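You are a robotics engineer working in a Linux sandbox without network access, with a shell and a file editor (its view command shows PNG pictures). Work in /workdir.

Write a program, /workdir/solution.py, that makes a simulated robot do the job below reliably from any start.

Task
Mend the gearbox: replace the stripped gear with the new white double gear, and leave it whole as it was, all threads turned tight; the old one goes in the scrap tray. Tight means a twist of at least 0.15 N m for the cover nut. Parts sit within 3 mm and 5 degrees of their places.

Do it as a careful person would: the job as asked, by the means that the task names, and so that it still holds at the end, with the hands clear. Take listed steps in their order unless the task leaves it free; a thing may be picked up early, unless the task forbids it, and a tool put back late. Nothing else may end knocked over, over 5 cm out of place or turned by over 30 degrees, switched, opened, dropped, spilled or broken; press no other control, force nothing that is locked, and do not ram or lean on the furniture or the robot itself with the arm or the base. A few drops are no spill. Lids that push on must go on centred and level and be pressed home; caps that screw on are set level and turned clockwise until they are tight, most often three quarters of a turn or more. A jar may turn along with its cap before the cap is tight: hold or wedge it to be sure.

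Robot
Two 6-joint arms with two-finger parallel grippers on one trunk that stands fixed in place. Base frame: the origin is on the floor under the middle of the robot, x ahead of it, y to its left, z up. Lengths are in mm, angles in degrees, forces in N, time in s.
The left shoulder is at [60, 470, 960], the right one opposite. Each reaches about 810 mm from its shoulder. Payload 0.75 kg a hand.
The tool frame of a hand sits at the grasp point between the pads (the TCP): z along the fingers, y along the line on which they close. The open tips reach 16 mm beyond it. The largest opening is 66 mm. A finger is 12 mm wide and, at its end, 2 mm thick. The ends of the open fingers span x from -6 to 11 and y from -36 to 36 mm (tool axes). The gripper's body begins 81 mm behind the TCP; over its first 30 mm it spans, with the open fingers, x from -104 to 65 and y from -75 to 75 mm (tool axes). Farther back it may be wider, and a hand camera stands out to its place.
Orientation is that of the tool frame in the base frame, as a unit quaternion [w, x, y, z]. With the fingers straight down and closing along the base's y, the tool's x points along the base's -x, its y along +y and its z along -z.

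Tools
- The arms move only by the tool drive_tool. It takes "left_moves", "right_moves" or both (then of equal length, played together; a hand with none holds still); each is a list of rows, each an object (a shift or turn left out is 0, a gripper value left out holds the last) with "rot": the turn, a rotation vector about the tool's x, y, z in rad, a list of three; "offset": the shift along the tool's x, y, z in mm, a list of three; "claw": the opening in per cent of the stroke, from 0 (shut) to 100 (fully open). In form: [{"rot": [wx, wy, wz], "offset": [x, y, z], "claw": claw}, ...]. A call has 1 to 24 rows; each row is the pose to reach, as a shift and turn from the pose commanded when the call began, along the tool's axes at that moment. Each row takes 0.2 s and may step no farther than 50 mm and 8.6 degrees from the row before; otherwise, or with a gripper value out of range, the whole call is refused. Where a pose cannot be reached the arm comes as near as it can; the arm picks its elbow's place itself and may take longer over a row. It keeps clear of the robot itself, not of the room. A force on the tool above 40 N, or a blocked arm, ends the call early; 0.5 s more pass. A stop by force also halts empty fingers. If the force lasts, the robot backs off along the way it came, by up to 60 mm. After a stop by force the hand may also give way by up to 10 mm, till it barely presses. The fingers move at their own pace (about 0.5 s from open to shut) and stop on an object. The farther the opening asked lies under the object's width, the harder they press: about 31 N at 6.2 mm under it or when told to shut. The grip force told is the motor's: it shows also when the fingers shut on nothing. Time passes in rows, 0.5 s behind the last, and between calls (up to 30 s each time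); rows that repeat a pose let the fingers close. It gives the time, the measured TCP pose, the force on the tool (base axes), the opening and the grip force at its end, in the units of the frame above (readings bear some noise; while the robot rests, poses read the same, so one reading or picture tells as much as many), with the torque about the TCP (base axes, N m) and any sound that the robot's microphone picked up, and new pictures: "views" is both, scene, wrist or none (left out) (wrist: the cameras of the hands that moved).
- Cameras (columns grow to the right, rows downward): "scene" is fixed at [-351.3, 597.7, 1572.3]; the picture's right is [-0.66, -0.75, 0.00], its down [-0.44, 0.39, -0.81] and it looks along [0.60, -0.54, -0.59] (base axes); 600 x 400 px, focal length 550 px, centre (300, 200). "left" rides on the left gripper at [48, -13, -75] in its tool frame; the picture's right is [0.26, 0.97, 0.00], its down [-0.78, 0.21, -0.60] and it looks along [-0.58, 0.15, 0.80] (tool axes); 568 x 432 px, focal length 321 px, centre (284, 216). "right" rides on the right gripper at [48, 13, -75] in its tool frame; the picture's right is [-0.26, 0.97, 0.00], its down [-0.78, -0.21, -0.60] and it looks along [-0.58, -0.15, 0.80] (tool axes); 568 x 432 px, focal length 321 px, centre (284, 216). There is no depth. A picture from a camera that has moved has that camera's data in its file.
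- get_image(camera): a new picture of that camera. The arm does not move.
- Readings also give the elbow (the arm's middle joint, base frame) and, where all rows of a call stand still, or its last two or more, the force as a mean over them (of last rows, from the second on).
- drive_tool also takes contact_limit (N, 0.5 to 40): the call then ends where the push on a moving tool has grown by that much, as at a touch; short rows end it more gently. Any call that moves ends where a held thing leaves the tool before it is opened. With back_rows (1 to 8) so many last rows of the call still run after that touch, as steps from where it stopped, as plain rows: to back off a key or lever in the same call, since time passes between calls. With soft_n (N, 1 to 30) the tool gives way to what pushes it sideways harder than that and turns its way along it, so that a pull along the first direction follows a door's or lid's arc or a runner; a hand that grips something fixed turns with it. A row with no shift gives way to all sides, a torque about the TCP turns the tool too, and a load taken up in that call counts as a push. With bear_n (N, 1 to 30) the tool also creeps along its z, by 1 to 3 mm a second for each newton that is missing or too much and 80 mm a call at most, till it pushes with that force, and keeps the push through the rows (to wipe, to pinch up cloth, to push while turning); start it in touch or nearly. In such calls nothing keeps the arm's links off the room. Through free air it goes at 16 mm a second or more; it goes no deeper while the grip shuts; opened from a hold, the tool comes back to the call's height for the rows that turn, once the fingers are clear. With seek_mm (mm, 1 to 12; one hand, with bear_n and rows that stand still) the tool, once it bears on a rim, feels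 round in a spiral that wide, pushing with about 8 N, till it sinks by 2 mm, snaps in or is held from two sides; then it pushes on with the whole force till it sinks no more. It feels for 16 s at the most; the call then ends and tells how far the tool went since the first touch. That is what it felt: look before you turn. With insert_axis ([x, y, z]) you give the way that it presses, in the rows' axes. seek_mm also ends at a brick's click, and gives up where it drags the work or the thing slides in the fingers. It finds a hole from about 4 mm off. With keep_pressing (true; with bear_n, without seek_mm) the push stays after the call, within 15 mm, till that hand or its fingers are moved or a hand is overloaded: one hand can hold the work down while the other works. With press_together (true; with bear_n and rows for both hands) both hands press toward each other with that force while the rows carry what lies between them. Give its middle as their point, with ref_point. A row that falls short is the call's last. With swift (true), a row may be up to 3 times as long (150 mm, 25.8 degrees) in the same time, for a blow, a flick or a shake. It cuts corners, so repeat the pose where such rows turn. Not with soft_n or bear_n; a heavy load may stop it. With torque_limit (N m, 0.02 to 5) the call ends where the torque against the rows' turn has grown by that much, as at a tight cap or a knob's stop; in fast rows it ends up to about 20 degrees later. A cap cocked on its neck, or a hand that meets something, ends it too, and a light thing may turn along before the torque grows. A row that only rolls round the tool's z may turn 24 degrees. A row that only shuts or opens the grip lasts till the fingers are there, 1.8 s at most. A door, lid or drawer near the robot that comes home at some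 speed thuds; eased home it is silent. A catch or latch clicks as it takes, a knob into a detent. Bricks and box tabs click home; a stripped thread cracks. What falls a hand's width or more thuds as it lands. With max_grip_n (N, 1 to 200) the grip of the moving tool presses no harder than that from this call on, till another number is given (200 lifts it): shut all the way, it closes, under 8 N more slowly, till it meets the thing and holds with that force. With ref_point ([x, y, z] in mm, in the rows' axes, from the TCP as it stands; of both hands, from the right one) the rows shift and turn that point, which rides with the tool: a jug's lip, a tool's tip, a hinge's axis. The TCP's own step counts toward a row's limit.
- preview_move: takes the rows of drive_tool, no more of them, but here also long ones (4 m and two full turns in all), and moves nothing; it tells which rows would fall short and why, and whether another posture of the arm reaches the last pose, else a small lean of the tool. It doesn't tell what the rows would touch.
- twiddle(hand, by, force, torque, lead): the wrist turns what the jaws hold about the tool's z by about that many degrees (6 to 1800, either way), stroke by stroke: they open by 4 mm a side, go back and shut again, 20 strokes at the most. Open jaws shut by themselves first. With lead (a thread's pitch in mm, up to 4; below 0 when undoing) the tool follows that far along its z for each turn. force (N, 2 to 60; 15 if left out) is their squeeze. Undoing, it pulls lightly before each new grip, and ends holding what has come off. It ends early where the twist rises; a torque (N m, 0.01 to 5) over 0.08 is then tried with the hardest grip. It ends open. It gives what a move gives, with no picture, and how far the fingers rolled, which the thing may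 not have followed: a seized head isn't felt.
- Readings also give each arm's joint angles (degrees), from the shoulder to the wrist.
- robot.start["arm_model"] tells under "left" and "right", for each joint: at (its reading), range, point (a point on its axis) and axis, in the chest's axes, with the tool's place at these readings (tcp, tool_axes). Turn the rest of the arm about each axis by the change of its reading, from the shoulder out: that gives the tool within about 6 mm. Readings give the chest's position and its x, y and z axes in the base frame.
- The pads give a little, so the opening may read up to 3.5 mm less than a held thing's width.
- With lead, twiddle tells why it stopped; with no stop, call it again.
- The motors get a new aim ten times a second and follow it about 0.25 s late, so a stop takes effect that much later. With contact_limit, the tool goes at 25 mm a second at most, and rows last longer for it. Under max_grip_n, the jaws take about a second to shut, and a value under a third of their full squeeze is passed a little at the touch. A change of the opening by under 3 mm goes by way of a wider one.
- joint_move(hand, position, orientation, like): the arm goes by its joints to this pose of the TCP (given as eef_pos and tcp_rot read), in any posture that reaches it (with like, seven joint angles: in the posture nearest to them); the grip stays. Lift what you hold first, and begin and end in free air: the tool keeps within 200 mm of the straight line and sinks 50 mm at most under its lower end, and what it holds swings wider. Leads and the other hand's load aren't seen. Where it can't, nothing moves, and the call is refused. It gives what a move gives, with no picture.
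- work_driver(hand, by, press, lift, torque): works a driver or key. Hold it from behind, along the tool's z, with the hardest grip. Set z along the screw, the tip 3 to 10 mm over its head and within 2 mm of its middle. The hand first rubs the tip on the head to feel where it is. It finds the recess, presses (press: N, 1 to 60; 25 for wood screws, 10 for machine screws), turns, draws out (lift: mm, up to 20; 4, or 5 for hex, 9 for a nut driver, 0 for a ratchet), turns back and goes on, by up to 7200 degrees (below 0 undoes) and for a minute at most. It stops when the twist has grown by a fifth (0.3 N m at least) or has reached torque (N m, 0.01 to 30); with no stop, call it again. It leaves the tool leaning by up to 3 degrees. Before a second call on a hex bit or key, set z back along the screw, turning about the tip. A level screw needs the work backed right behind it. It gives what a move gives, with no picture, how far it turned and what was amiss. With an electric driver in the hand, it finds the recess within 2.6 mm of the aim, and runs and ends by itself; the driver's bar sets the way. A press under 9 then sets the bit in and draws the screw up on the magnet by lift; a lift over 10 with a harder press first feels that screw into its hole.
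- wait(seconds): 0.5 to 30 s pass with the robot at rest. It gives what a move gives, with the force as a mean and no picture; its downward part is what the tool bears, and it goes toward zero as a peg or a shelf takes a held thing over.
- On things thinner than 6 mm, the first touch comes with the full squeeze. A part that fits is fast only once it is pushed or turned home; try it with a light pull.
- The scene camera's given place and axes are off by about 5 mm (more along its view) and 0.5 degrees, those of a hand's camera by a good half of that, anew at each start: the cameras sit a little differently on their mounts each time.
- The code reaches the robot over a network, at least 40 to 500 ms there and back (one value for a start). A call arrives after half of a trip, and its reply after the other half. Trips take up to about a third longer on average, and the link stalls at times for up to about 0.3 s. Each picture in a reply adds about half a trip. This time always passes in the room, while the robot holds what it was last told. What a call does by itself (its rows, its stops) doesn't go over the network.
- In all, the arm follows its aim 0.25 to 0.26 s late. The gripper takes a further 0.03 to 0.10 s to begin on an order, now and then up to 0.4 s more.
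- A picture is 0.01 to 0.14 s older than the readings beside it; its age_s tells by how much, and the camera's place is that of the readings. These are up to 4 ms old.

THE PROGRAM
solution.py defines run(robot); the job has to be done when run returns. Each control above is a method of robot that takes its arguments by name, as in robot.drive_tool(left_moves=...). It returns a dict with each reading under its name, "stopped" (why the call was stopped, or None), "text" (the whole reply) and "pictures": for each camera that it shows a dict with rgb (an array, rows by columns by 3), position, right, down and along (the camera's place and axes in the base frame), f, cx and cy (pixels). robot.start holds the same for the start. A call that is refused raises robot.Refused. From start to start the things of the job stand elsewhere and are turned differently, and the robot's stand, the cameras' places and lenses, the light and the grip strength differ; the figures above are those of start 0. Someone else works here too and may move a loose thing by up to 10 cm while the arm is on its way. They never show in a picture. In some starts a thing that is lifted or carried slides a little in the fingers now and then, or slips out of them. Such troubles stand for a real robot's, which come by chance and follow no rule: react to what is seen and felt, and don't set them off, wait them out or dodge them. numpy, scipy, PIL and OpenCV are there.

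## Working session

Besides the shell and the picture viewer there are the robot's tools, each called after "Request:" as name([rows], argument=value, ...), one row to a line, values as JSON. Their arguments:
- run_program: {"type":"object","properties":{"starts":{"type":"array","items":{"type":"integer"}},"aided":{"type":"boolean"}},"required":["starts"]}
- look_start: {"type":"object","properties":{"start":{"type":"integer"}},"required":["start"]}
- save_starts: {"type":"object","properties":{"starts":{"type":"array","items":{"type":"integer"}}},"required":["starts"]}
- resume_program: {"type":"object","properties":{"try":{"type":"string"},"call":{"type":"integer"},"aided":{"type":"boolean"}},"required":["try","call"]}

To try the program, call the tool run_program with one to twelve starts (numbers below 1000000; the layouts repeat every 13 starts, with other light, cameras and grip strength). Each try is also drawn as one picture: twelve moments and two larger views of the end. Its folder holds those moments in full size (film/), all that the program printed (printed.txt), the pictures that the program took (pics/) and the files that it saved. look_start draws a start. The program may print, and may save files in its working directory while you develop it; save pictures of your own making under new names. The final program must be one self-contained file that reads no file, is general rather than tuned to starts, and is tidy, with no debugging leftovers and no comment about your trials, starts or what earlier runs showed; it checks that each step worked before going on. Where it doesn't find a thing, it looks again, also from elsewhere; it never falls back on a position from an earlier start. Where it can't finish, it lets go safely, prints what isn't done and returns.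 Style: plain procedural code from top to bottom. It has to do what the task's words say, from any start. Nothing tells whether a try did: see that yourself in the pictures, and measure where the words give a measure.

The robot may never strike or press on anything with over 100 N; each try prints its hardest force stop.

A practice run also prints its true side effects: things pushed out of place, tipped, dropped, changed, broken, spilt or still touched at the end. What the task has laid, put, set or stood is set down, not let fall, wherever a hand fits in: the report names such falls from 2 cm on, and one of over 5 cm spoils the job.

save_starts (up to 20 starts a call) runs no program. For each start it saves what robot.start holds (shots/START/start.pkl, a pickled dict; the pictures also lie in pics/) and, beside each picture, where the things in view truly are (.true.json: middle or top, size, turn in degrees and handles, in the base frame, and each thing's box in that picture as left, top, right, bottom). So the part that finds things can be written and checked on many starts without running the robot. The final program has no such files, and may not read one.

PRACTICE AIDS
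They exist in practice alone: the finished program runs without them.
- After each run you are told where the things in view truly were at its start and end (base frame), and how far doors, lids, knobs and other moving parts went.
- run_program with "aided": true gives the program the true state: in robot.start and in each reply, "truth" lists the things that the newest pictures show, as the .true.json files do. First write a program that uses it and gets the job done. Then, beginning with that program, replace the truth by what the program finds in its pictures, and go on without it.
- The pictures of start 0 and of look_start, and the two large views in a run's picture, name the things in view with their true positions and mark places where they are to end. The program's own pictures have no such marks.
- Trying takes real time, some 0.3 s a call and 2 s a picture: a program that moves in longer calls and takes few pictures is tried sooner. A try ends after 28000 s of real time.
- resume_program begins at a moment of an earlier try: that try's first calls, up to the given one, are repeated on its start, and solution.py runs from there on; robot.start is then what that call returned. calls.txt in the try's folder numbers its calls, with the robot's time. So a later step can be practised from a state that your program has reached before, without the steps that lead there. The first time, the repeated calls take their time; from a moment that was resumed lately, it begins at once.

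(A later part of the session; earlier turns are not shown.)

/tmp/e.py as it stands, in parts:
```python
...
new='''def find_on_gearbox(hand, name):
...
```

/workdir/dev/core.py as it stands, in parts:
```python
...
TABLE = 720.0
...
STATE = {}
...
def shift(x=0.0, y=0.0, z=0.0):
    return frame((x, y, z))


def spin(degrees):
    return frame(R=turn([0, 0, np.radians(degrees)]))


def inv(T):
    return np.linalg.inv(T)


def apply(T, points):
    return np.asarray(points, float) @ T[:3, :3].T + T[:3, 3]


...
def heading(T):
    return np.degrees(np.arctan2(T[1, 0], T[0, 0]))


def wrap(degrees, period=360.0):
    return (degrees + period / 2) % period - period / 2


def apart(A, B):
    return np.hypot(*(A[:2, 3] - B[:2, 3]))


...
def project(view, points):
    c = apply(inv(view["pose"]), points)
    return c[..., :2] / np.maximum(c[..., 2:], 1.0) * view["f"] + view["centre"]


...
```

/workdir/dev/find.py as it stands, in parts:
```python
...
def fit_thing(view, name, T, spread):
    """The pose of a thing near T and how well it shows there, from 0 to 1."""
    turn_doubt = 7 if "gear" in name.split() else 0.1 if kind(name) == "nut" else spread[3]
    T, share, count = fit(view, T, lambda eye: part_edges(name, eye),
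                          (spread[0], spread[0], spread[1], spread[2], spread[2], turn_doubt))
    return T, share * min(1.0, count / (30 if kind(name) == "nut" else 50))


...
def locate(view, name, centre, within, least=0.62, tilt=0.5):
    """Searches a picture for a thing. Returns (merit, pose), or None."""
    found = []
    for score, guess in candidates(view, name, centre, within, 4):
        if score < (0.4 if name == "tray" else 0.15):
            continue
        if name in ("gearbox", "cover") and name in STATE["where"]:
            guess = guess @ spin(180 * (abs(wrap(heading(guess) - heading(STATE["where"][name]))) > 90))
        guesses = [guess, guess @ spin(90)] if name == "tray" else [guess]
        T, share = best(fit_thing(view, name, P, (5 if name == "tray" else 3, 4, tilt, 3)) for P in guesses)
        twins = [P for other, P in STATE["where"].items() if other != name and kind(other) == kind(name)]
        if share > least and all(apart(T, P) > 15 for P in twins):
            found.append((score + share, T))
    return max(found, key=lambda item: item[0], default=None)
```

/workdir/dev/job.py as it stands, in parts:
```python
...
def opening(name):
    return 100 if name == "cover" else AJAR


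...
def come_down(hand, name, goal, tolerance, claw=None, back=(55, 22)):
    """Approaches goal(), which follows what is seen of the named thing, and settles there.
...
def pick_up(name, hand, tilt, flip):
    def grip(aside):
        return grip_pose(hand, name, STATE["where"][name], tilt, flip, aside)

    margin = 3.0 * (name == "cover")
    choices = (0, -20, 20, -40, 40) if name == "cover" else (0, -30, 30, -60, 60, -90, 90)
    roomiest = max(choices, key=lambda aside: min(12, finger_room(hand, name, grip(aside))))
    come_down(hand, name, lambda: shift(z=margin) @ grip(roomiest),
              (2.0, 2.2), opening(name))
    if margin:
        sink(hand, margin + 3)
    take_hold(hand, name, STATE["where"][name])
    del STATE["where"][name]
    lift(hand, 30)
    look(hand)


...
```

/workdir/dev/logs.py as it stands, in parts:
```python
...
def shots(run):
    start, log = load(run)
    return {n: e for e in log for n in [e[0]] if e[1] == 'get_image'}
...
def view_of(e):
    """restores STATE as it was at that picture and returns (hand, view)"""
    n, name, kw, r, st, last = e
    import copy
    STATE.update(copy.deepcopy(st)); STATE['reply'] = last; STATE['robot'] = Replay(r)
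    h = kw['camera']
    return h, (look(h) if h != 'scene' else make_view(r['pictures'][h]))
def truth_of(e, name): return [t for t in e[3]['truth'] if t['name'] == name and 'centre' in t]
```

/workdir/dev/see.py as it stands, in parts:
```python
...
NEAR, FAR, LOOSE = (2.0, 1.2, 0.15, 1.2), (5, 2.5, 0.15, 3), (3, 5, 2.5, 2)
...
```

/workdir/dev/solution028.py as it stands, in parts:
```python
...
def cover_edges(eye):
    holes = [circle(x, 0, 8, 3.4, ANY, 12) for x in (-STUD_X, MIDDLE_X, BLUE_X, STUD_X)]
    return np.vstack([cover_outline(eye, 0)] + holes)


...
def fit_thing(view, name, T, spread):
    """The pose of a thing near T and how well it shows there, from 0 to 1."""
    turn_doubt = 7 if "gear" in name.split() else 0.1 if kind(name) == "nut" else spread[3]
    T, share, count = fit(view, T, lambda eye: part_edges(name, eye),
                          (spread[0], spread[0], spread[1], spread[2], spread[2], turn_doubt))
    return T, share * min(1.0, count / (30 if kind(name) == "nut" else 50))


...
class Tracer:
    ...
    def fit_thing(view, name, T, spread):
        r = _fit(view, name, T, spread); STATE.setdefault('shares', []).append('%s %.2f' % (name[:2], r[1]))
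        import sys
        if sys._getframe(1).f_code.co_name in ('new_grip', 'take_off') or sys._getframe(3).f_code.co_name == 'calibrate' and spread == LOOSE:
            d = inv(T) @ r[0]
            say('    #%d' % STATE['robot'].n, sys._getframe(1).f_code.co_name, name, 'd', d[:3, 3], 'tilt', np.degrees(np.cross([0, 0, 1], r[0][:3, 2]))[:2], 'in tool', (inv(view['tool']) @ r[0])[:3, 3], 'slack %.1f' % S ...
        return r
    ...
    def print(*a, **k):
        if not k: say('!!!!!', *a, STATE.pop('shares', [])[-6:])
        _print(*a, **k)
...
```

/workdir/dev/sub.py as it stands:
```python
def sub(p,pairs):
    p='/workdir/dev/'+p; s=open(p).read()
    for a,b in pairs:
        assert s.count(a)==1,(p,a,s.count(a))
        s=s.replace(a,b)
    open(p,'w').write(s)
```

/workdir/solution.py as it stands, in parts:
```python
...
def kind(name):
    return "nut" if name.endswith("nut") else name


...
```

```bash
cd /workdir; cat dev/lab.py; cat dev/crp.py; cat dev/core.py; cat dev/mk.sh; nproc; du -sh runs
```

```text
import sys; sys.path.insert(0,'/workdir/dev')
for f in ('core','models','find','motion','see','job','draw','logs'): exec(open(f'/workdir/dev/{f}.py').read())
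np.set_printoptions(precision=1, suppress=True, linewidth=200)
def crop(im, view, P, sc, r=(150,120)):
    c=(project(view,P)*sc).astype(int); im=np.pad(im,((600,600),(600,600),(0,0)))
    c=np.clip(c,0,1500)+600; return im[c[1]-r[1]:c[1]+r[1],c[0]-r[0]:c[0]+r[0]]
def tilt_of(T): return np.degrees(np.cross([0,0,1],T[:3,2]))[:2]
import sys; sys.path.insert(0,'/workdir/dev')
from logs import shots
from PIL import Image, ImageDraw
# crp.py cols scale run:n:x0,y0,x1,y1 ...  -> /tmp/a.png
cols, sc = int(sys.argv[1]), float(sys.argv[2]); ims=[]; C={}
for a in sys.argv[3:]:
    p=a.split(':'); run=p[0]; S=C.setdefault(run,None) or shots(run); C[run]=S
    for n in p[1].split(','):
        e=S[int(n)]; im=Image.fromarray(e[3]['pictures'][e[2]['camera']]['rgb'])
        b=list(map(int,p[2].split(','))) if len(p)>2 else [0,0,im.width,im.height]
        im=im.crop(b); im=im.point(lambda v:255*(v/255)**.8).resize((int(im.width*sc),int(im.height*sc)),Image.BICUBIC)
        ImageDraw.Draw(im).text((3,3),run[4:]+' '+n,fill=(255,255,0)); ims.append(im)
w=max(i.width for i in ims);h=max(i.height for i in ims)
M=Image.new('RGB',(w*cols,h*((len(ims)+cols-1)//cols)))
for k,i in enumerate(ims): M.paste(i,(k%cols*w,k//cols*h))
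M.save('/tmp/a.png')
"""Mends the gearbox: nuts, cover and blue gear come off, the stripped gear goes in the scrap tray,
the white gear goes on, and all is put back with the nuts tight.

Things are found by colour and placed by fitting their edges in the hands' pictures, so that the fingers are steered
by what their own camera sees. A step that goes wrong begins anew from how things then are.
Lengths are in mm, angles in degrees; a pose is a 4 x 4 matrix.
"""
import cv2
import numpy as np
from scipy.ndimage import gaussian_filter, gaussian_filter1d, map_coordinates
from scipy.spatial.transform import Rotation

TABLE = 720.0
DOWN = np.diag([-1.0, 1.0, -1.0])
STATE = {}


# ---------------------------------------------------------------- geometry

def turn(vector):
    return Rotation.from_rotvec(vector).as_matrix()


def turn_vector(R):
    return Rotation.from_matrix(R).as_rotvec()


def frame(p=(0, 0, 0), R=np.eye(3)):
    T = np.eye(4)
    T[:3, :3], T[:3, 3] = R, p
    return T


def shift(x=0.0, y=0.0, z=0.0):
    return frame((x, y, z))


def spin(degrees):
    return frame(R=turn([0, 0, np.radians(degrees)]))


def inv(T):
    return np.linalg.inv(T)


def apply(T, points):
    return np.asarray(points, float) @ T[:3, :3].T + T[:3, 3]


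def step(x):
    return frame(x[:3], turn(x[3:]))


def unstep(T):
    return np.r_[T[:3, 3], turn_vector(T[:3, :3])]


def heading(T):
    return np.degrees(np.arctan2(T[1, 0], T[0, 0]))


def wrap(degrees, period=360.0):
    return (degrees + period / 2) % period - period / 2


def apart(A, B):
    return np.hypot(*(A[:2, 3] - B[:2, 3]))


def about(point, R):
    return frame(point) @ frame(R=R) @ inv(frame(point))


def upright(T, z):
    return shift(T[0, 3], T[1, 3], z) @ spin(heading(T))


def read_pose(reply, hand):
    w, x, y, z = reply[hand + "_tcp_rot"]
    return frame(reply[hand + "_eef_pos"], Rotation.from_quat([x, y, z, w]).as_matrix())


# ---------------------------------------------------------------- pictures

def make_view(picture):
    axes = np.array([picture["right"], picture["down"], picture["along"]]).T
    rgb = np.asarray(picture["rgb"], float)
    smooth = gaussian_filter(rgb, (0.6, 0.6, 0))
    return {"pose": frame(picture["position"], Rotation.from_matrix(axes).as_matrix()),
            "f": picture["f"], "centre": np.array([picture["cx"], picture["cy"]]) - 0.5, "rgb": smooth,
            "light": np.log(smooth.mean(2) + 25),
            "red": 2.5 * (smooth[..., 0] - smooth[..., 2]) / (smooth[..., 0] + smooth[..., 2] + 40),
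            "free": np.ones(rgb.shape[:2], np.uint8), "haze": np.ones(rgb.shape[:2], np.float32)}


def project(view, points):
    c = apply(inv(view["pose"]), points)
    return c[..., :2] / np.maximum(c[..., 2:], 1.0) * view["f"] + view["centre"]


def sample(image, pixels, outside=0.0):
    return map_coordinates(image, [pixels[..., 1], pixels[..., 0]], order=1, cval=outside, output=float)


def finger_points(width, side):
    shape = np.array([[9, 0, 16], [-1.4, 0, 16], [8.3, 2.2, 16], [-1.4, 2, 16], [17, 0, -40], [-18, 0, -40],
                      [20, 25, -40], [-18, 25, -40], [20, 0, -58], [-26, 0, -58], [22, 34, -58], [-26, 34, -58.0]])
    return (shape + [0, width / 2, 0]) * [1, side, 1]


def hull_of(view, points):
    return cv2.convexHull(np.clip(project(view, points), -3000, 3000).astype(np.int32))


def hide(view, points, margin=3):
    hull = hull_of(view, points)
    cv2.fillConvexPoly(view["free"], hull, 0)
    cv2.polylines(view["free"], [hull], True, 0, 2 * margin)


# ---------------------------------------------------------------- edge models
# An edge point is a row: place (3), direction (3; the body lies to its left seen from above), how much
# lighter and how much redder the outside is expected to be (0, 0: any contrast).

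DARK, BRIGHT, GREY, RED, ANY = (1, 0), (-1, 0), (0, 1), (0, -1), (0, 0)


def edges(points, directions, look):
    points = np.asarray(points, float)
    return np.c_[points, np.broadcast_to(directions, points.shape), np.tile(look, (len(points), 1))]


def line(a, b, look, spacing=3.0):
    a, b = np.array(a, float), np.array(b, float)
    length = np.linalg.norm(b - a)
    count = max(2, int(length / spacing))
    return edges(a + np.outer((np.arange(count) + 0.5) / count, b - a), (b - a) / length, look)


def circle(x, y, z, radius, look, count=24, first=0.0, span=2 * np.pi):
    a = first + span * (np.arange(count) + 0.5) / count
    out = np.c_[np.cos(a), np.sin(a), 0 * a]
    return edges(out * radius + [x, y, z], np.cross([0, 0, 1], out), look)


def rectangle(half_x, half_y, z, corner, look):
    x, y = half_x - corner, half_y - corner
    return np.vstack([line((half_x, -y, z), (half_x, y, z), look), line((x, half_y, z), (-x, half_y, z), look),
                      line((-half_x, y, z), (-half_x, -y, z), look), line((-x, -half_y, z), (x, -half_y, z), look)])


def cylinder(eye, x, y, radius, bottom, top, outline, rim, count=12):
    """The outline of an upright cylinder as seen from the eye, and the near rim of its top."""
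    toward = np.arctan2(eye[1] - y, eye[0] - x)
    half = np.arccos(min(1.0, radius / np.hypot(eye[0] - x, eye[1] - y)))
    parts = [circle(x, y, top, radius, outline, count, toward + half, 2 * np.pi - 2 * half)]
    if half > 0.5:
        parts += [circle(x, y, top, radius, rim, count, toward - half, 2 * half),
                  circle(x, y, bottom, radius, outline, count, toward - half, 2 * half)]
        for side, (a, b) in ((1, (bottom, top)), (-1, (top, bottom))):
            u, v = x + radius * np.cos(toward + side * half), y + radius * np.sin(toward + side * half)
            parts.append(line((u, v, a), (u, v, b), outline))
    return np.vstack(parts)


def unhidden(model, eye, solids):
    """Drops the edge points that lie behind one of the upright cylinders (x, y, radius, bottom, top)."""
    P = model[:, :3]
    keep = np.ones(len(P), bool)
    for x, y, radius, bottom, top in solids:
        for z in np.linspace(bottom, top, int((top - bottom) / 2) + 2):
            hit = P[:, :2] + (eye[:2] - P[:, :2]) * ((z - P[:, 2]) / (eye[2] - P[:, 2]))[:, None]
            keep &= (P[:, 2] > z - 0.5) | (np.hypot(hit[:, 0] - x, hit[:, 1] - y) > radius)
    return model[keep]


def edge_profiles(view, T, model, reach):
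    """Edge strength across each visible edge point, and how the point moves across with the body's pose."""
    P = model[:, :3]
    at = project(view, apply(T, P))
    along = project(view, apply(T, P + 0.5 * model[:, 3:6])) - at
    length = np.linalg.norm(along, axis=1)
    seen = (sample(view["free"], at) > 0.9) & (length > 0.3 * np.median(length))
    model, P, at, along = model[seen], P[seen], at[seen], along[seen] / length[seen, None]
    across = np.c_[-along[:, 1], along[:, 0]]
    offsets = np.arange(-reach, reach + 0.01, 0.5)
    spots = at[:, None] + np.arange(-reach - 1, reach + 1.01, 0.5)[:, None] * across[:, None]
    rise = []
    for name in ("light", "red"):
        value = sum(sample(view[name], spots + k * along[:, None]) for k in (-1, 0, 1)) / 3
        rise.append(value[:, 4:] - value[:, :-4])
    free = sample(view["free"], spots) > 0.9
    look = model[:, 6:8]
    strength = np.where(look.any(1)[:, None], look[:, :1] * rise[0] + look[:, 1:] * rise[1], np.hypot(*rise))
    strength = np.maximum(strength, 0) * (free[:, 4:] & free[:, :-4]) * sample(view["haze"], spots[:, 2:-2])
    size = [0.1] * 3 + [0.001] * 3
    slopes = [((project(view, apply(T @ step(np.eye(6)[k] * size[k]), P)) - at) * across).sum(1) / size[k]
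              for k in range(6)]
    return offsets, strength, np.array(slopes).T, model


def fit(view, T, build, spread):
    """Fits an edge model to a picture. build(eye) gives the model; spread is the doubt about T in the body's axes
    (mm and degrees). Returns the pose, the share of the visible points that lie on an edge, and their number.
    The share is marked down unless the edges hold the body both lengthwise and crosswise."""
    sigma = np.r_[spread[:3], np.radians(spread[3:])]
    guess = T
    scale = view["f"] / np.linalg.norm(T[:3, 3] - view["pose"][:3, 3])
    reach = int(np.clip(2.5 * scale * max(spread[:2]) + 4, 6, 45))
    offsets, strength, slopes, model = edge_profiles(view, T, build(apply(inv(T), view["pose"][:3, 3])), reach)
    if len(slopes) < 12:
        return T, 0.0, 0
    gain = gaussian_filter1d(strength / (strength + 0.08), 1.5, axis=1)
    gain -= gain.mean(1, keepdims=True)
    random = np.random.default_rng(0)
    tries = random.normal(size=(3000, 6)) * sigma
    for _ in range(7):
        index = np.clip(np.rint(2 * (tries @ slopes.T + reach)).astype(int), 0, len(offsets) - 1)
        score = gain[np.arange(len(slopes)), index].sum(1) - 0.5 * ((tries / sigma) ** 2).sum(1)
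        kept = tries[np.argsort(-score)[:40]]
        mixed = kept[random.integers(40, size=(3, 1000))]
        tries = np.vstack([kept, mixed[0] + 0.5 * (mixed[1] - mixed[2])])
    T = T @ step(kept[0])
    for tolerance in (2.5, 1.8, 1.2, 1.0):
        offsets, strength, slopes, model = edge_profiles(view, T, build(apply(inv(T), view["pose"][:3, 3])), 5)
        if len(slopes) < 12:
            return guess, 0.0, 0
        inner = strength[:, 1:-1]
        peaks = (inner >= strength[:, :-2]) & (inner > strength[:, 2:])
        bend = np.minimum(strength[:, :-2] - 2 * inner + strength[:, 2:], -1e-9)
        places = offsets[1:-1] + 0.25 * np.clip((strength[:, :-2] - strength[:, 2:]) / bend, -2, 2)
        worth = peaks * inner ** 2 / (inner ** 2 + 0.05 ** 2)
        x, before = np.zeros(6), unstep(inv(guess) @ T)
        for _ in range(5):
            weight = worth * np.exp(-0.5 * ((places - (slopes @ x)[:, None]) / tolerance) ** 2)
            pick = np.arange(len(slopes)), weight.argmax(1)
            weighted = slopes.T * weight[pick] / 0.8 ** 2
            x = np.linalg.solve(weighted @ slopes + np.diag(sigma ** -2.0), weighted @ places[pick] - before / sigma ** 2)
        T = T @ step(x)
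    telling = slopes[:, :2] ** 2
    return T, min(weight[pick].mean(), *(1.4 * weight[pick] @ telling / telling.sum(0))), len(slopes)
#!/bin/sh
cd /workdir; cat dev/core.py dev/models.py dev/find.py dev/motion.py dev/see.py dev/job.py "$@" > solution.py; python -m py_compile solution.py && echo built; python -m pyflakes solution.py 2>/dev/null
2
18G	runs
```

```bash
cd /workdir; cat dev/logs.py; df -h /workdir | tail -1; grep -l 'recover cover' runs/0{2,3}*/trace.txt; grep -h -A3 'recover cover' runs/0{26,27,28,29,31}*/trace.txt | grep -v travel | cut -c1-170; echo; grep -h -- '----- recover' runs/0{17,18,26,27,28,29,31}*/trace.txt | awk '{print $3,$4}' | sed 's/ \[.*//' | sort | uniq -c
```

```text
import pickle, glob, sys
def load(run):
    return pickle.load(open(f'/workdir/runs/{run}/log.pkl', 'rb'))
def shots(run):
    start, log = load(run)
    return {n: e for e in log for n in [e[0]] if e[1] == 'get_image'}
class Replay:
    def __init__(s, r): s.r = r; s.n = 0
    def get_image(s, camera): return s.r
def view_of(e):
    """restores STATE as it was at that picture and returns (hand, view)"""
    n, name, kw, r, st, last = e
    import copy
    STATE.update(copy.deepcopy(st)); STATE['reply'] = last; STATE['robot'] = Replay(r)
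    h = kw['camera']
    return h, (look(h) if h != 'scene' else make_view(r['pictures'][h]))
def truth_of(e, name): return [t for t in e[3]['truth'] if t['name'] == name and 'centre' in t]
/dev/vda        252G   20G   62G  24% /
runs/020_start49/trace.txt
runs/020_start58/trace.txt
runs/027_start89/trace.txt
runs/028_start100/trace.txt
runs/031_start125/trace.txt
----- recover cover [ 330.7 -285.8  720. ]
294 t=396 r lift<recover [ 329.1 -285.6  948.9] off [-3.1 -2.9 -4.1] F [-0.1, 0.8, -3.2] 0.0 w 0.0 22.7 roll -31.0  
    #296 cover [ 327.7 -318.1  719.7] -109.2 ['co 0.31', 'co 0.31'] T(319 -315 724 y-110 t0) 
--
----- recover cover [ 365.5 -182.2  720. ]
310 t=414 r lift<recover [ 363.8 -186.2  957.7] off [-3.2 -6.1 -4. ] F [0.4, 0.3, -3.1] 0.0 w 0.0 21.8 roll -18.0  
    #312 cover [ 457.8 -267.3  725. ] -94.8 ['co 0.22', 'co 0.40'] T(448 -266 729 y-97 t176) 
--
----- recover cover [396.4 408.6 720. ]
313 t=514 l lift<recover [389.9 408.6 791.3] off [ -7.5   2.2 -14.7] F [-1.8, 0.6, -4.9] -0.05 w 0.0 17.1 roll 74.8  
    #315 cover [400.1 412.3 720.8] -91.0 ['co 0.36', 'co 0.20'] T(408 403 724 y-91 t0) 
--
----- recover cover [ 423.1 -102.1  720. ]
321 t=463 r lift<recover [ 424.2 -101.   958.8] off [-0.3 -2.4 -3.4] F [-0.3, 0.7, -4.5] 0.0 w 0.0 24.0 roll -34.0  
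    #323 cover [ 360.5 -138.4  719. ] -50.1 ['co 0.33', 'co 0.28'] T(356 -138 724 y-53 t180) 

      8 blue gear
      8 cover
      1 left nut
      4 right nut
```

```bash
cd /workdir/dev; cat > t_flip.py <<'EOF'
exec(open('/workdir/dev/lab.py').read())
import glob, os
def hole_share(view, T):
    out=[]
    for P in (T, T@spin(180)):
        out.append(fit_thing(view,'cover',P,(1,1,0.3,0.5))[1])
    return out
for d in sorted(glob.glob('/workdir/runs/031_start*'))+['/workdir/runs/027_start89','/workdir/runs/028_start100']:
    run=os.path.basename(d); S=shots(run); res=[]
    for n,e in S.items():
        st=e[4]
        if e[2]['camera']=='scene' or 'cover' not in st['where']: continue
        h,view=view_of(e)
        if STATE[h]['holds']: continue
        P=STATE['where']['cover']
        c=project(view,P[:3,3]); dist=np.linalg.norm(view['pose'][:3,3]-P[:3,3])
        if not (80<c[0]<480 and 40<c[1]<400) or dist>330: continue
        T,s=fit_thing(view,'cover',P,FAR)
        if s<0.6: continue
        a,b=hole_share(view,T)
        res.append('%d d%.0f %.2f/%.2f'%(n,dist,a,b))
    print(run,' | '.join(res),flush=True)
EOF
python t_flip.py
```

```text
031_start115 184 d135 0.87/0.44 | 312 d154 0.81/0.47 | 314 d124 0.86/0.43 | 317 d105 0.86/0.42
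031_start116 171 d139 0.89/0.34 | 287 d159 0.90/0.37 | 289 d128 0.91/0.29 | 292 d108 0.92/0.23
031_start117 174 d134 0.94/0.33 | 215 d288 0.94/0.52 | 216 d288 0.94/0.51 | 283 d152 0.93/0.38 | 285 d118 0.93/0.32 | 288 d101 0.92/0.26
031_start118 163 d135 0.90/0.30 | 268 d161 0.92/0.33 | 270 d126 0.91/0.29 | 273 d108 0.90/0.22
031_start119 174 d137 0.90/0.30 | 310 d154 0.88/0.35 | 312 d123 0.88/0.25 | 315 d105 0.88/0.20
031_start120 168 d134 0.91/0.40 | 273 d156 0.93/0.43 | 275 d122 0.91/0.38 | 278 d105 0.84/0.38
031_start121 151 d141 0.90/0.31 | 189 d287 0.87/0.47 | 190 d287 0.85/0.43 | 263 d155 0.88/0.28 | 267 d158 0.90/0.31 | 269 d126 0.89/0.26 | 272 d106 0.87/0.21
031_start122 163 d139 0.82/0.30 | 281 d160 0.79/0.34 | 283 d124 0.84/0.26 | 286 d107 0.87/0.21
031_start123 150 d138 0.91/0.33 | 279 d160 0.92/0.37 | 281 d126 0.90/0.30 | 284 d107 0.90/0.27
031_start124 185 d142 0.93/0.41 | 299 d157 0.92/0.43 | 301 d129 0.93/0.39 | 304 d110 0.92/0.43
031_start125 174 d140 0.94/0.45 | 304 d164 0.93/0.48 | 306 d132 0.93/0.43 | 309 d110 0.92/0.41 | 325 d169 0.86/0.46 | 327 d131 0.90/0.41 | 330 d111 0.91/0.44
031_start126 170 d135 0.90/0.29 | 287 d157 0.87/0.34 | 289 d124 0.89/0.25 | 292 d103 0.90/0.20
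027_start89 183 d132 0.88/0.40 | 281 d158 0.87/0.40 | 283 d122 0.89/0.39 | 286 d105 0.89/0.41 | 298 d154 0.84/0.39 | 300 d122 0.87/0.38 | 303 d103 0.88/0.40 | 314 d150 0.77/0.28 | 316 d117 0.72/0.26 | 319 d106 0.71/0.27 | 340 d106 0.70/0.30 | 361 d105 0.71/0.30 | 383 d149 0.76/0.28 | 385 d117 0.63/0.31 | 388 d107 0.73/0.22 | 409 d105 0.74/0.24 | 431 d100 0.52/0.23 | 455 d148 0.76/0.27 | 457 d117 0.72/0.30
028_start100 192 d136 0.95/0.31 | 301 d156 0.96/0.34 | 303 d124 0.96/0.27 | 306 d105 0.96/0.22 | 315 d286 0.91/0.81 | 317 d155 0.96/0.35 | 319 d125 0.96/0.28 | 322 d105 0.96/0.22
```

```bash
cd /workdir/dev; python - <<'EOF'
from sub import sub
sub('find.py',[('''        if name in ("gearbox", "cover") and name in STATE["where"]:
''','''        if name == "gearbox" and name in STATE["where"]:
'''),
('''        guesses = [guess, guess @ spin(90)] if name == "tray" else [guess]
''','''        guesses = [guess @ spin(angle) for angle in {"tray": (0, 90), "cover": (0, 180)}.get(name, (0,))]
''')])
EOF
cat > t_flip2.py <<'EOF'
exec(open('/workdir/dev/lab.py').read())
import glob, os
for d in sorted(glob.glob('/workdir/runs/031_start*'))+sorted(glob.glob('/workdir/runs/029_start*'))+['/workdir/runs/027_start89','/workdir/runs/028_start100']:
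    run=os.path.basename(d); S=shots(run); res=[]
    for n,e in S.items():
        st=e[4]
        if 'cover' not in st['where']: continue
        h,view=view_of(e)
        tr=truth_of(e,'gearbox cover')
        if not tr: continue
        t=tr[0]; P=shift(*t['centre'][:2],TABLE)
        c=project(view,P[:3,3]); dist=np.linalg.norm(view['pose'][:3,3]-P[:3,3])
        if not (60<c[0]<510 and 30<c[1]<410) or (dist<200): continue
        f=locate(view,'cover',P[:3,3],120)
        res.append('%d d%.0f %s'%(n,dist,'none' if not f else '%.2f/%.0f/%.0f'%(f[0],wrap(heading(f[1])-t['yaw']),apart(f[1],P))+('T' if t['tilt']>90 else '')))
    print(run,' | '.join(res),flush=True)
EOF
timeout 550 python t_flip2.py
```

```text
031_start115 204 d350 1.19/0/3 | 214 d334 1.33/0/3
031_start116 
031_start117 215 d291 1.52/-4/14 | 216 d291 1.51/-4/14
031_start118 
031_start119 228 d452 0.95/-1/18 | 230 d436 none | 234 d439 none | 246 d433 none | 262 d426 none | 268 d428 none | 274 d421 none | 278 d431 none
031_start120 
031_start121 189 d286 1.28/-3/13 | 190 d286 1.27/-3/13
031_start122 
031_start123 
031_start124 
031_start125 
031_start126 234 d477 none | 236 d466 none | 239 d458 none | 246 d452 none | 256 d452 none
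029_start103 
029_start104 193 d287 1.43/-4/11 | 194 d286 1.42/-4/11 | 207 d418 1.24/2/5 | 209 d407 none
029_start105 146 d254 none | 148 d220 none | 156 d240 none | 165 d255 1.29/-1/11 | 167 d229 none | 170 d210 none | 174 d251 1.31/-1/10 | 178 d249 none | 184 d337 1.16/-21/136 | 185 d337 1.16/-21/137 | 188 d338 none | 190 d317 none | 202 d289 none | 204 d266 none | 207 d257 none | 223 d226 none | 225 d218 none | 229 d248 none | 243 d286 none | 245 d266 none | 248 d252 none | 257 d248 none | 259 d234 none | 261 d229 none | 263 d225 none | 267 d256 1.37/-1/11
029_start106 
029_start107 
029_start108 184 d251 1.18/-2/10 | 192 d297 1.43/-2/3 | 193 d297 1.43/-2/3
029_start109 
029_start110 
029_start111 
029_start112 198 d414 none | 217 d331 1.67/3/23
029_start113 
029_start114 
027_start89 296 d286 1.63/1/9 | 312 d329 1.41/2/10T
028_start100 250 d419 none | 252 d409 none | 255 d397 none | 263 d386 none | 265 d377 none | 269 d393 1.20/-179/169 | 315 d291 1.63/-0/12
```

```bash
cd /workdir/dev; cat > t_flip3.py <<'EOF'
exec(open('/workdir/dev/lab.py').read())
from PIL import Image, ImageDraw
ims=[]
for run,n in (('029_start105',184),('028_start100',269),('029_start105',202),('029_start105',243)):
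    e=shots(run)[n]; h,view=view_of(e); t=truth_of(e,'gearbox cover')[0]; P=shift(*t['centre'][:2],TABLE)
    f=locate(view,'cover',P[:3,3],120)
    print(run,n,t['centre'],t['yaw'],f and (f[0],f[1][:3,3],heading(f[1]),fit_thing(view,'cover',f[1],(1,1,.3,.5))[1]), STATE['where']['cover'][:3,3])
    im=Image.fromarray(e[3]['pictures'][h]['rgb']).convert('RGB'); d=ImageDraw.Draw(im)
    for T,col in ((P@spin(t['yaw']),'lime'),)+(((f[1],'red'),) if f else ()):
        for p in project(view,apply(T,cover_edges(apply(inv(T),view['pose'][:3,3]))[:,:3])): d.point(tuple(p),fill=col)
    ims.append(im)
M=Image.new('RGB',(568*2,432*2))
for k,i in enumerate(ims): M.paste(i,(k%2*568,k//2*432))
M.save('/tmp/a.png')
EOF
python t_flip3.py
```

```text
029_start105 184 [440.0, 78.0, 724.0] -65.0 (np.float64(1.1633580572273603), array([555.6,   5.7, 715.6]), np.float64(-86.22765162088024), np.float64(0.7227023324788733)) [447.7  73.4 718.7]
028_start100 269 [407.0, 404.0, 724.0] -89.0 (np.float64(1.203506998904193), array([287.5, 284. , 720.1]), np.float64(91.66370126329808), np.float64(0.9117334102748945)) [395.9 410.6 720. ]
029_start105 202 [440.0, 78.0, 724.0] -65.0 None [447.7  73.4 718.7]
029_start105 243 [440.0, 78.0, 724.0] -65.0 None [447.7  73.4 718.7]
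```

View /tmp/a.png

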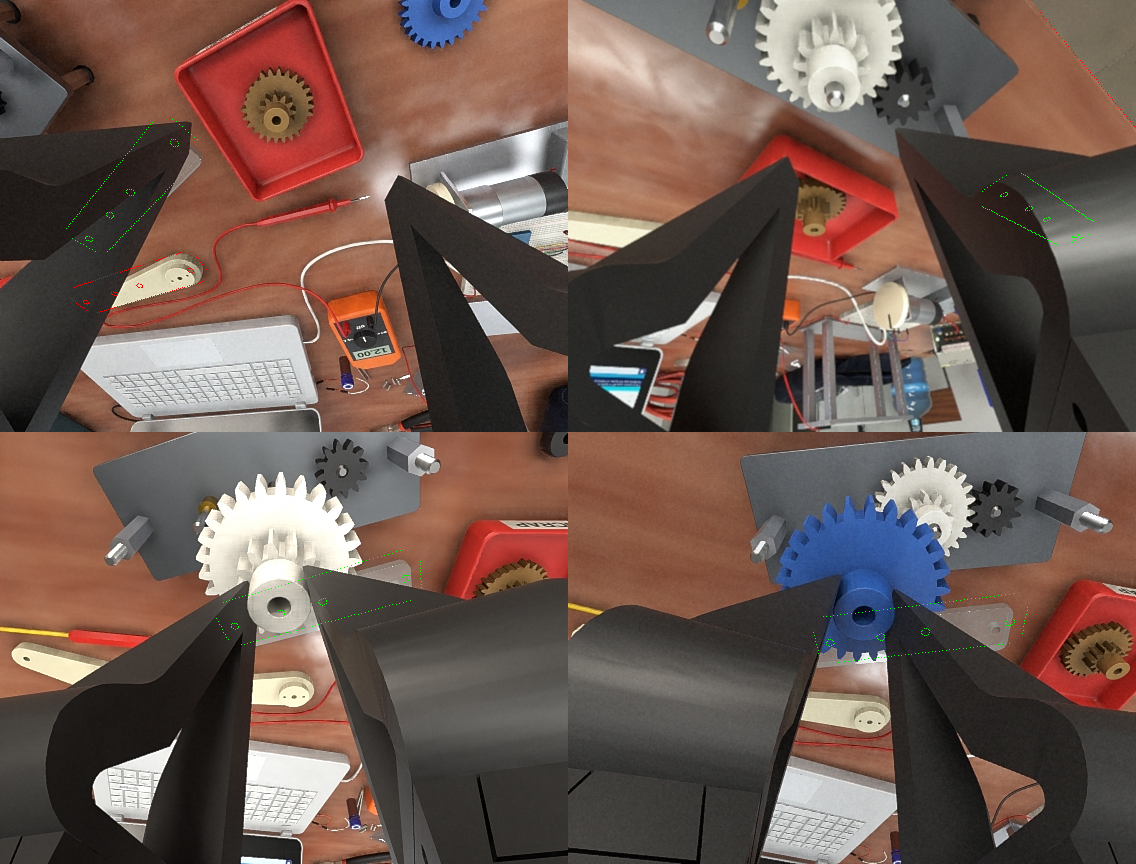

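```bash
cd /workdir/dev; cat > t_flip4.py <<'EOF'
exec(open('/workdir/dev/lab.py').read())
import glob, os
_fit=fit; COUNTS=[]
def fit(view,T,build,spread):
    r=_fit(view,T,build,spread); COUNTS.append((r[1],r[2])); return r
for run,n in (('029_start105',184),('028_start100',269),('027_start89',296),('027_start89',312),('028_start100',315),('031_start125',323),('029_start105',165),('031_start115',204)):
    e=shots(run)[n]; h,view=view_of(e); t=truth_of(e,'gearbox cover')[0]; P=shift(*t['centre'][:2],TABLE); COUNTS.clear()
    f=locate(view,'cover',P[:3,3],120); print(run,n,['%.2f/%d'%c for c in COUNTS])
for d in sorted(glob.glob('/workdir/runs/031_start*')):
    run=os.path.basename(d); S=shots(run); res=[]
    for n,e in S.items():
        st=e[4]; h=e[2]['camera']
        if h=='scene': continue
        if st[h]['holds']=='cover':
            COUNTS.clear(); view_of(e); res.append('h%d'%COUNTS[0][1])
        elif 'cover' in st['where'] and not st[h]['holds']:
            h,view=view_of(e); P=STATE['where']['cover']
            if np.linalg.norm(view['pose'][:3,3]-P[:3,3])<175:
                COUNTS.clear(); fit_thing(view,'cover',P,FAR)
                if COUNTS[0][0]>.6: res.append('t%d'%COUNTS[0][1])
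    print(run,*res,flush=True)
EOF
timeout 550 python t_flip4.py
```

```text
029_start105 184 ['0.73/70', '0.60/80', '0.37/108', '0.40/117', '0.41/138', '0.41/146', '0.30/156', '0.36/154']
028_start100 269 ['0.17/61', '0.93/49', '0.38/57', '0.35/56', '0.16/55', '0.16/55', '0.24/37', '0.24/37']
027_start89 296 ['0.79/166', '0.89/166', '0.08/172', '0.08/172', '0.27/150', '0.30/156', '0.37/172', '0.31/172']
027_start89 312 ['0.75/168', '0.85/168', '0.22/172', '0.23/172', '0.31/167', '0.20/168', '0.15/167', '0.13/168']
028_start100 315 ['0.81/165', '0.91/165', '0.18/168', '0.19/168', '0.36/153', '0.19/154', '0.26/172', '0.34/172']
031_start125 323 ['0.86/100', '0.66/98', '0.28/110', '0.58/114', '0.56/112', '0.35/121', '0.16/98', '0.20/92']
029_start105 165 ['0.32/172', '0.38/172', '0.31/160', '0.43/164', '0.90/104', '0.74/116', '0.34/156', '0.34/156']
031_start115 204 ['0.46/142', '0.75/142', '0.22/162', '0.21/158', '0.40/172', '0.38/172', '0.27/147', '0.40/147']
031_start115 h111 h109 t126 t129 t129 t131 h113 h113 h113 h113 h113
031_start116 h109 h109 t125 t130 t128 t128 h110 h110 h112 h112 h112
031_start117 h109 h108 t122 t21 t14 t124 t125 t125 h113 h114 h113 h113 h114 h113
031_start118 h110 h111 t126 t124 t127 t127 h113 h113 h113 h113 h113
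031_start119 h111 h111 t127 t32 t21 t18 t121 t125 t127 h111 h111 h111 h111 h111
031_start120 h109 h109 t125 t13 t123 t125 t125 h110 h109 h109 h109 h110
031_start121 h110 h111 t125 t126 t127 t127 t129 h112 h112 h112 h112 h112 h112
031_start122 h110 h110 t127 t124 t126 t127 h113 h113 h114 h114 h113 h113
031_start123 h110 h110 t123 t123 t125 t125 h111 h109 h111 h111 h111
031_start124 h115 h114 t127 t28 t125 t129 t131 h115 h116 h116 h116 h115 h116 h114 h115
031_start125 h112 h112 t129 t127 t129 t129 h110 t128 t127 t127 h112 h112 h112 h112 h112 h113 h113
031_start126 h110 h110 t127 t38 t129 t129 t128 h112 h112 h112 h112 h112
```

```bash
cd /workdir/dev; python - <<'EOF'
from sub import sub
sub('find.py',[('''count / (30 if kind(name) == "nut" else 50))''','''count / {"nut": 30, "cover": 90}.get(kind(name), 50))''')])
EOF
cd /workdir
dev/mk.sh; awk 'length>120{print FILENAME": "FNR": "length}' solution.py; grep -n '#' solution.py; wc solution.py
```

```text
built
solution.py: 238: 122
18:# ---------------------------------------------------------------- geometry
83:# ---------------------------------------------------------------- pictures
121:# ---------------------------------------------------------------- edge models
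122:# An edge point is a row: place (3), direction (3; the body lies to its left seen from above), how much
123:# lighter and how much redder the outside is expected to be (0, 0: any contrast).
244:# ---------------------------------------------------------------- the parts
245:# Gearbox frame: origin in the middle of the plate's top, x toward the blue gear's end, z up.
246:# Loose parts have their origin in the middle of their underside.
334:# ---------------------------------------------------------------- finding things in a picture
466:# ---------------------------------------------------------------- moving the arms
467:# Poses are given in a level world frame. Each arm keeps how its true pose differs from the one it reads (offset,
468:# lean), the pose it was last told in its own terms (aim), and how far that lies from it on the way down (lag).
748:# ---------------------------------------------------------------- keeping track of things
749:# A spread is the doubt about a pose: sideways and in height (mm), in tilt and in turn (degrees).
930:# ---------------------------------------------------------------- room on the table
996:# ---------------------------------------------------------------- taking and setting down
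1214:# ---------------------------------------------------------------- sliding the gearbox
1270:# ---------------------------------------------------------------- the cover nuts
1358:# ---------------------------------------------------------------- taking off and putting on
 1637  8779 67845 solution.py
```

```bash
cd /workdir/dev; python - <<'EOF'
from sub import sub
sub('core.py',[('''            x = np.linalg.solve(weighted @ slopes + np.diag(sigma ** -2.0), weighted @ places[pick] - before / sigma ** 2)
''','''            x = np.linalg.solve(weighted @ slopes + np.diag(sigma ** -2.0),
                                weighted @ places[pick] - before / sigma ** 2)
''')])
sub('job.py',[('''    come_down(hand, name, lambda: shift(z=margin) @ grip(roomiest),
              (2.0, 2.2), opening(name))
''','''    come_down(hand, name, lambda: shift(z=margin) @ grip(roomiest), (2.0, 2.2), opening(name))
''')])
EOF
cd /workdir; dev/mk.sh; awk 'length>120{print FILENAME": "FNR": "length}' solution.py; grep -c 'truth\|trace\|pickle\|open(' solution.py; cp solution.py dev/final_032.py
```

```text
built
0
```

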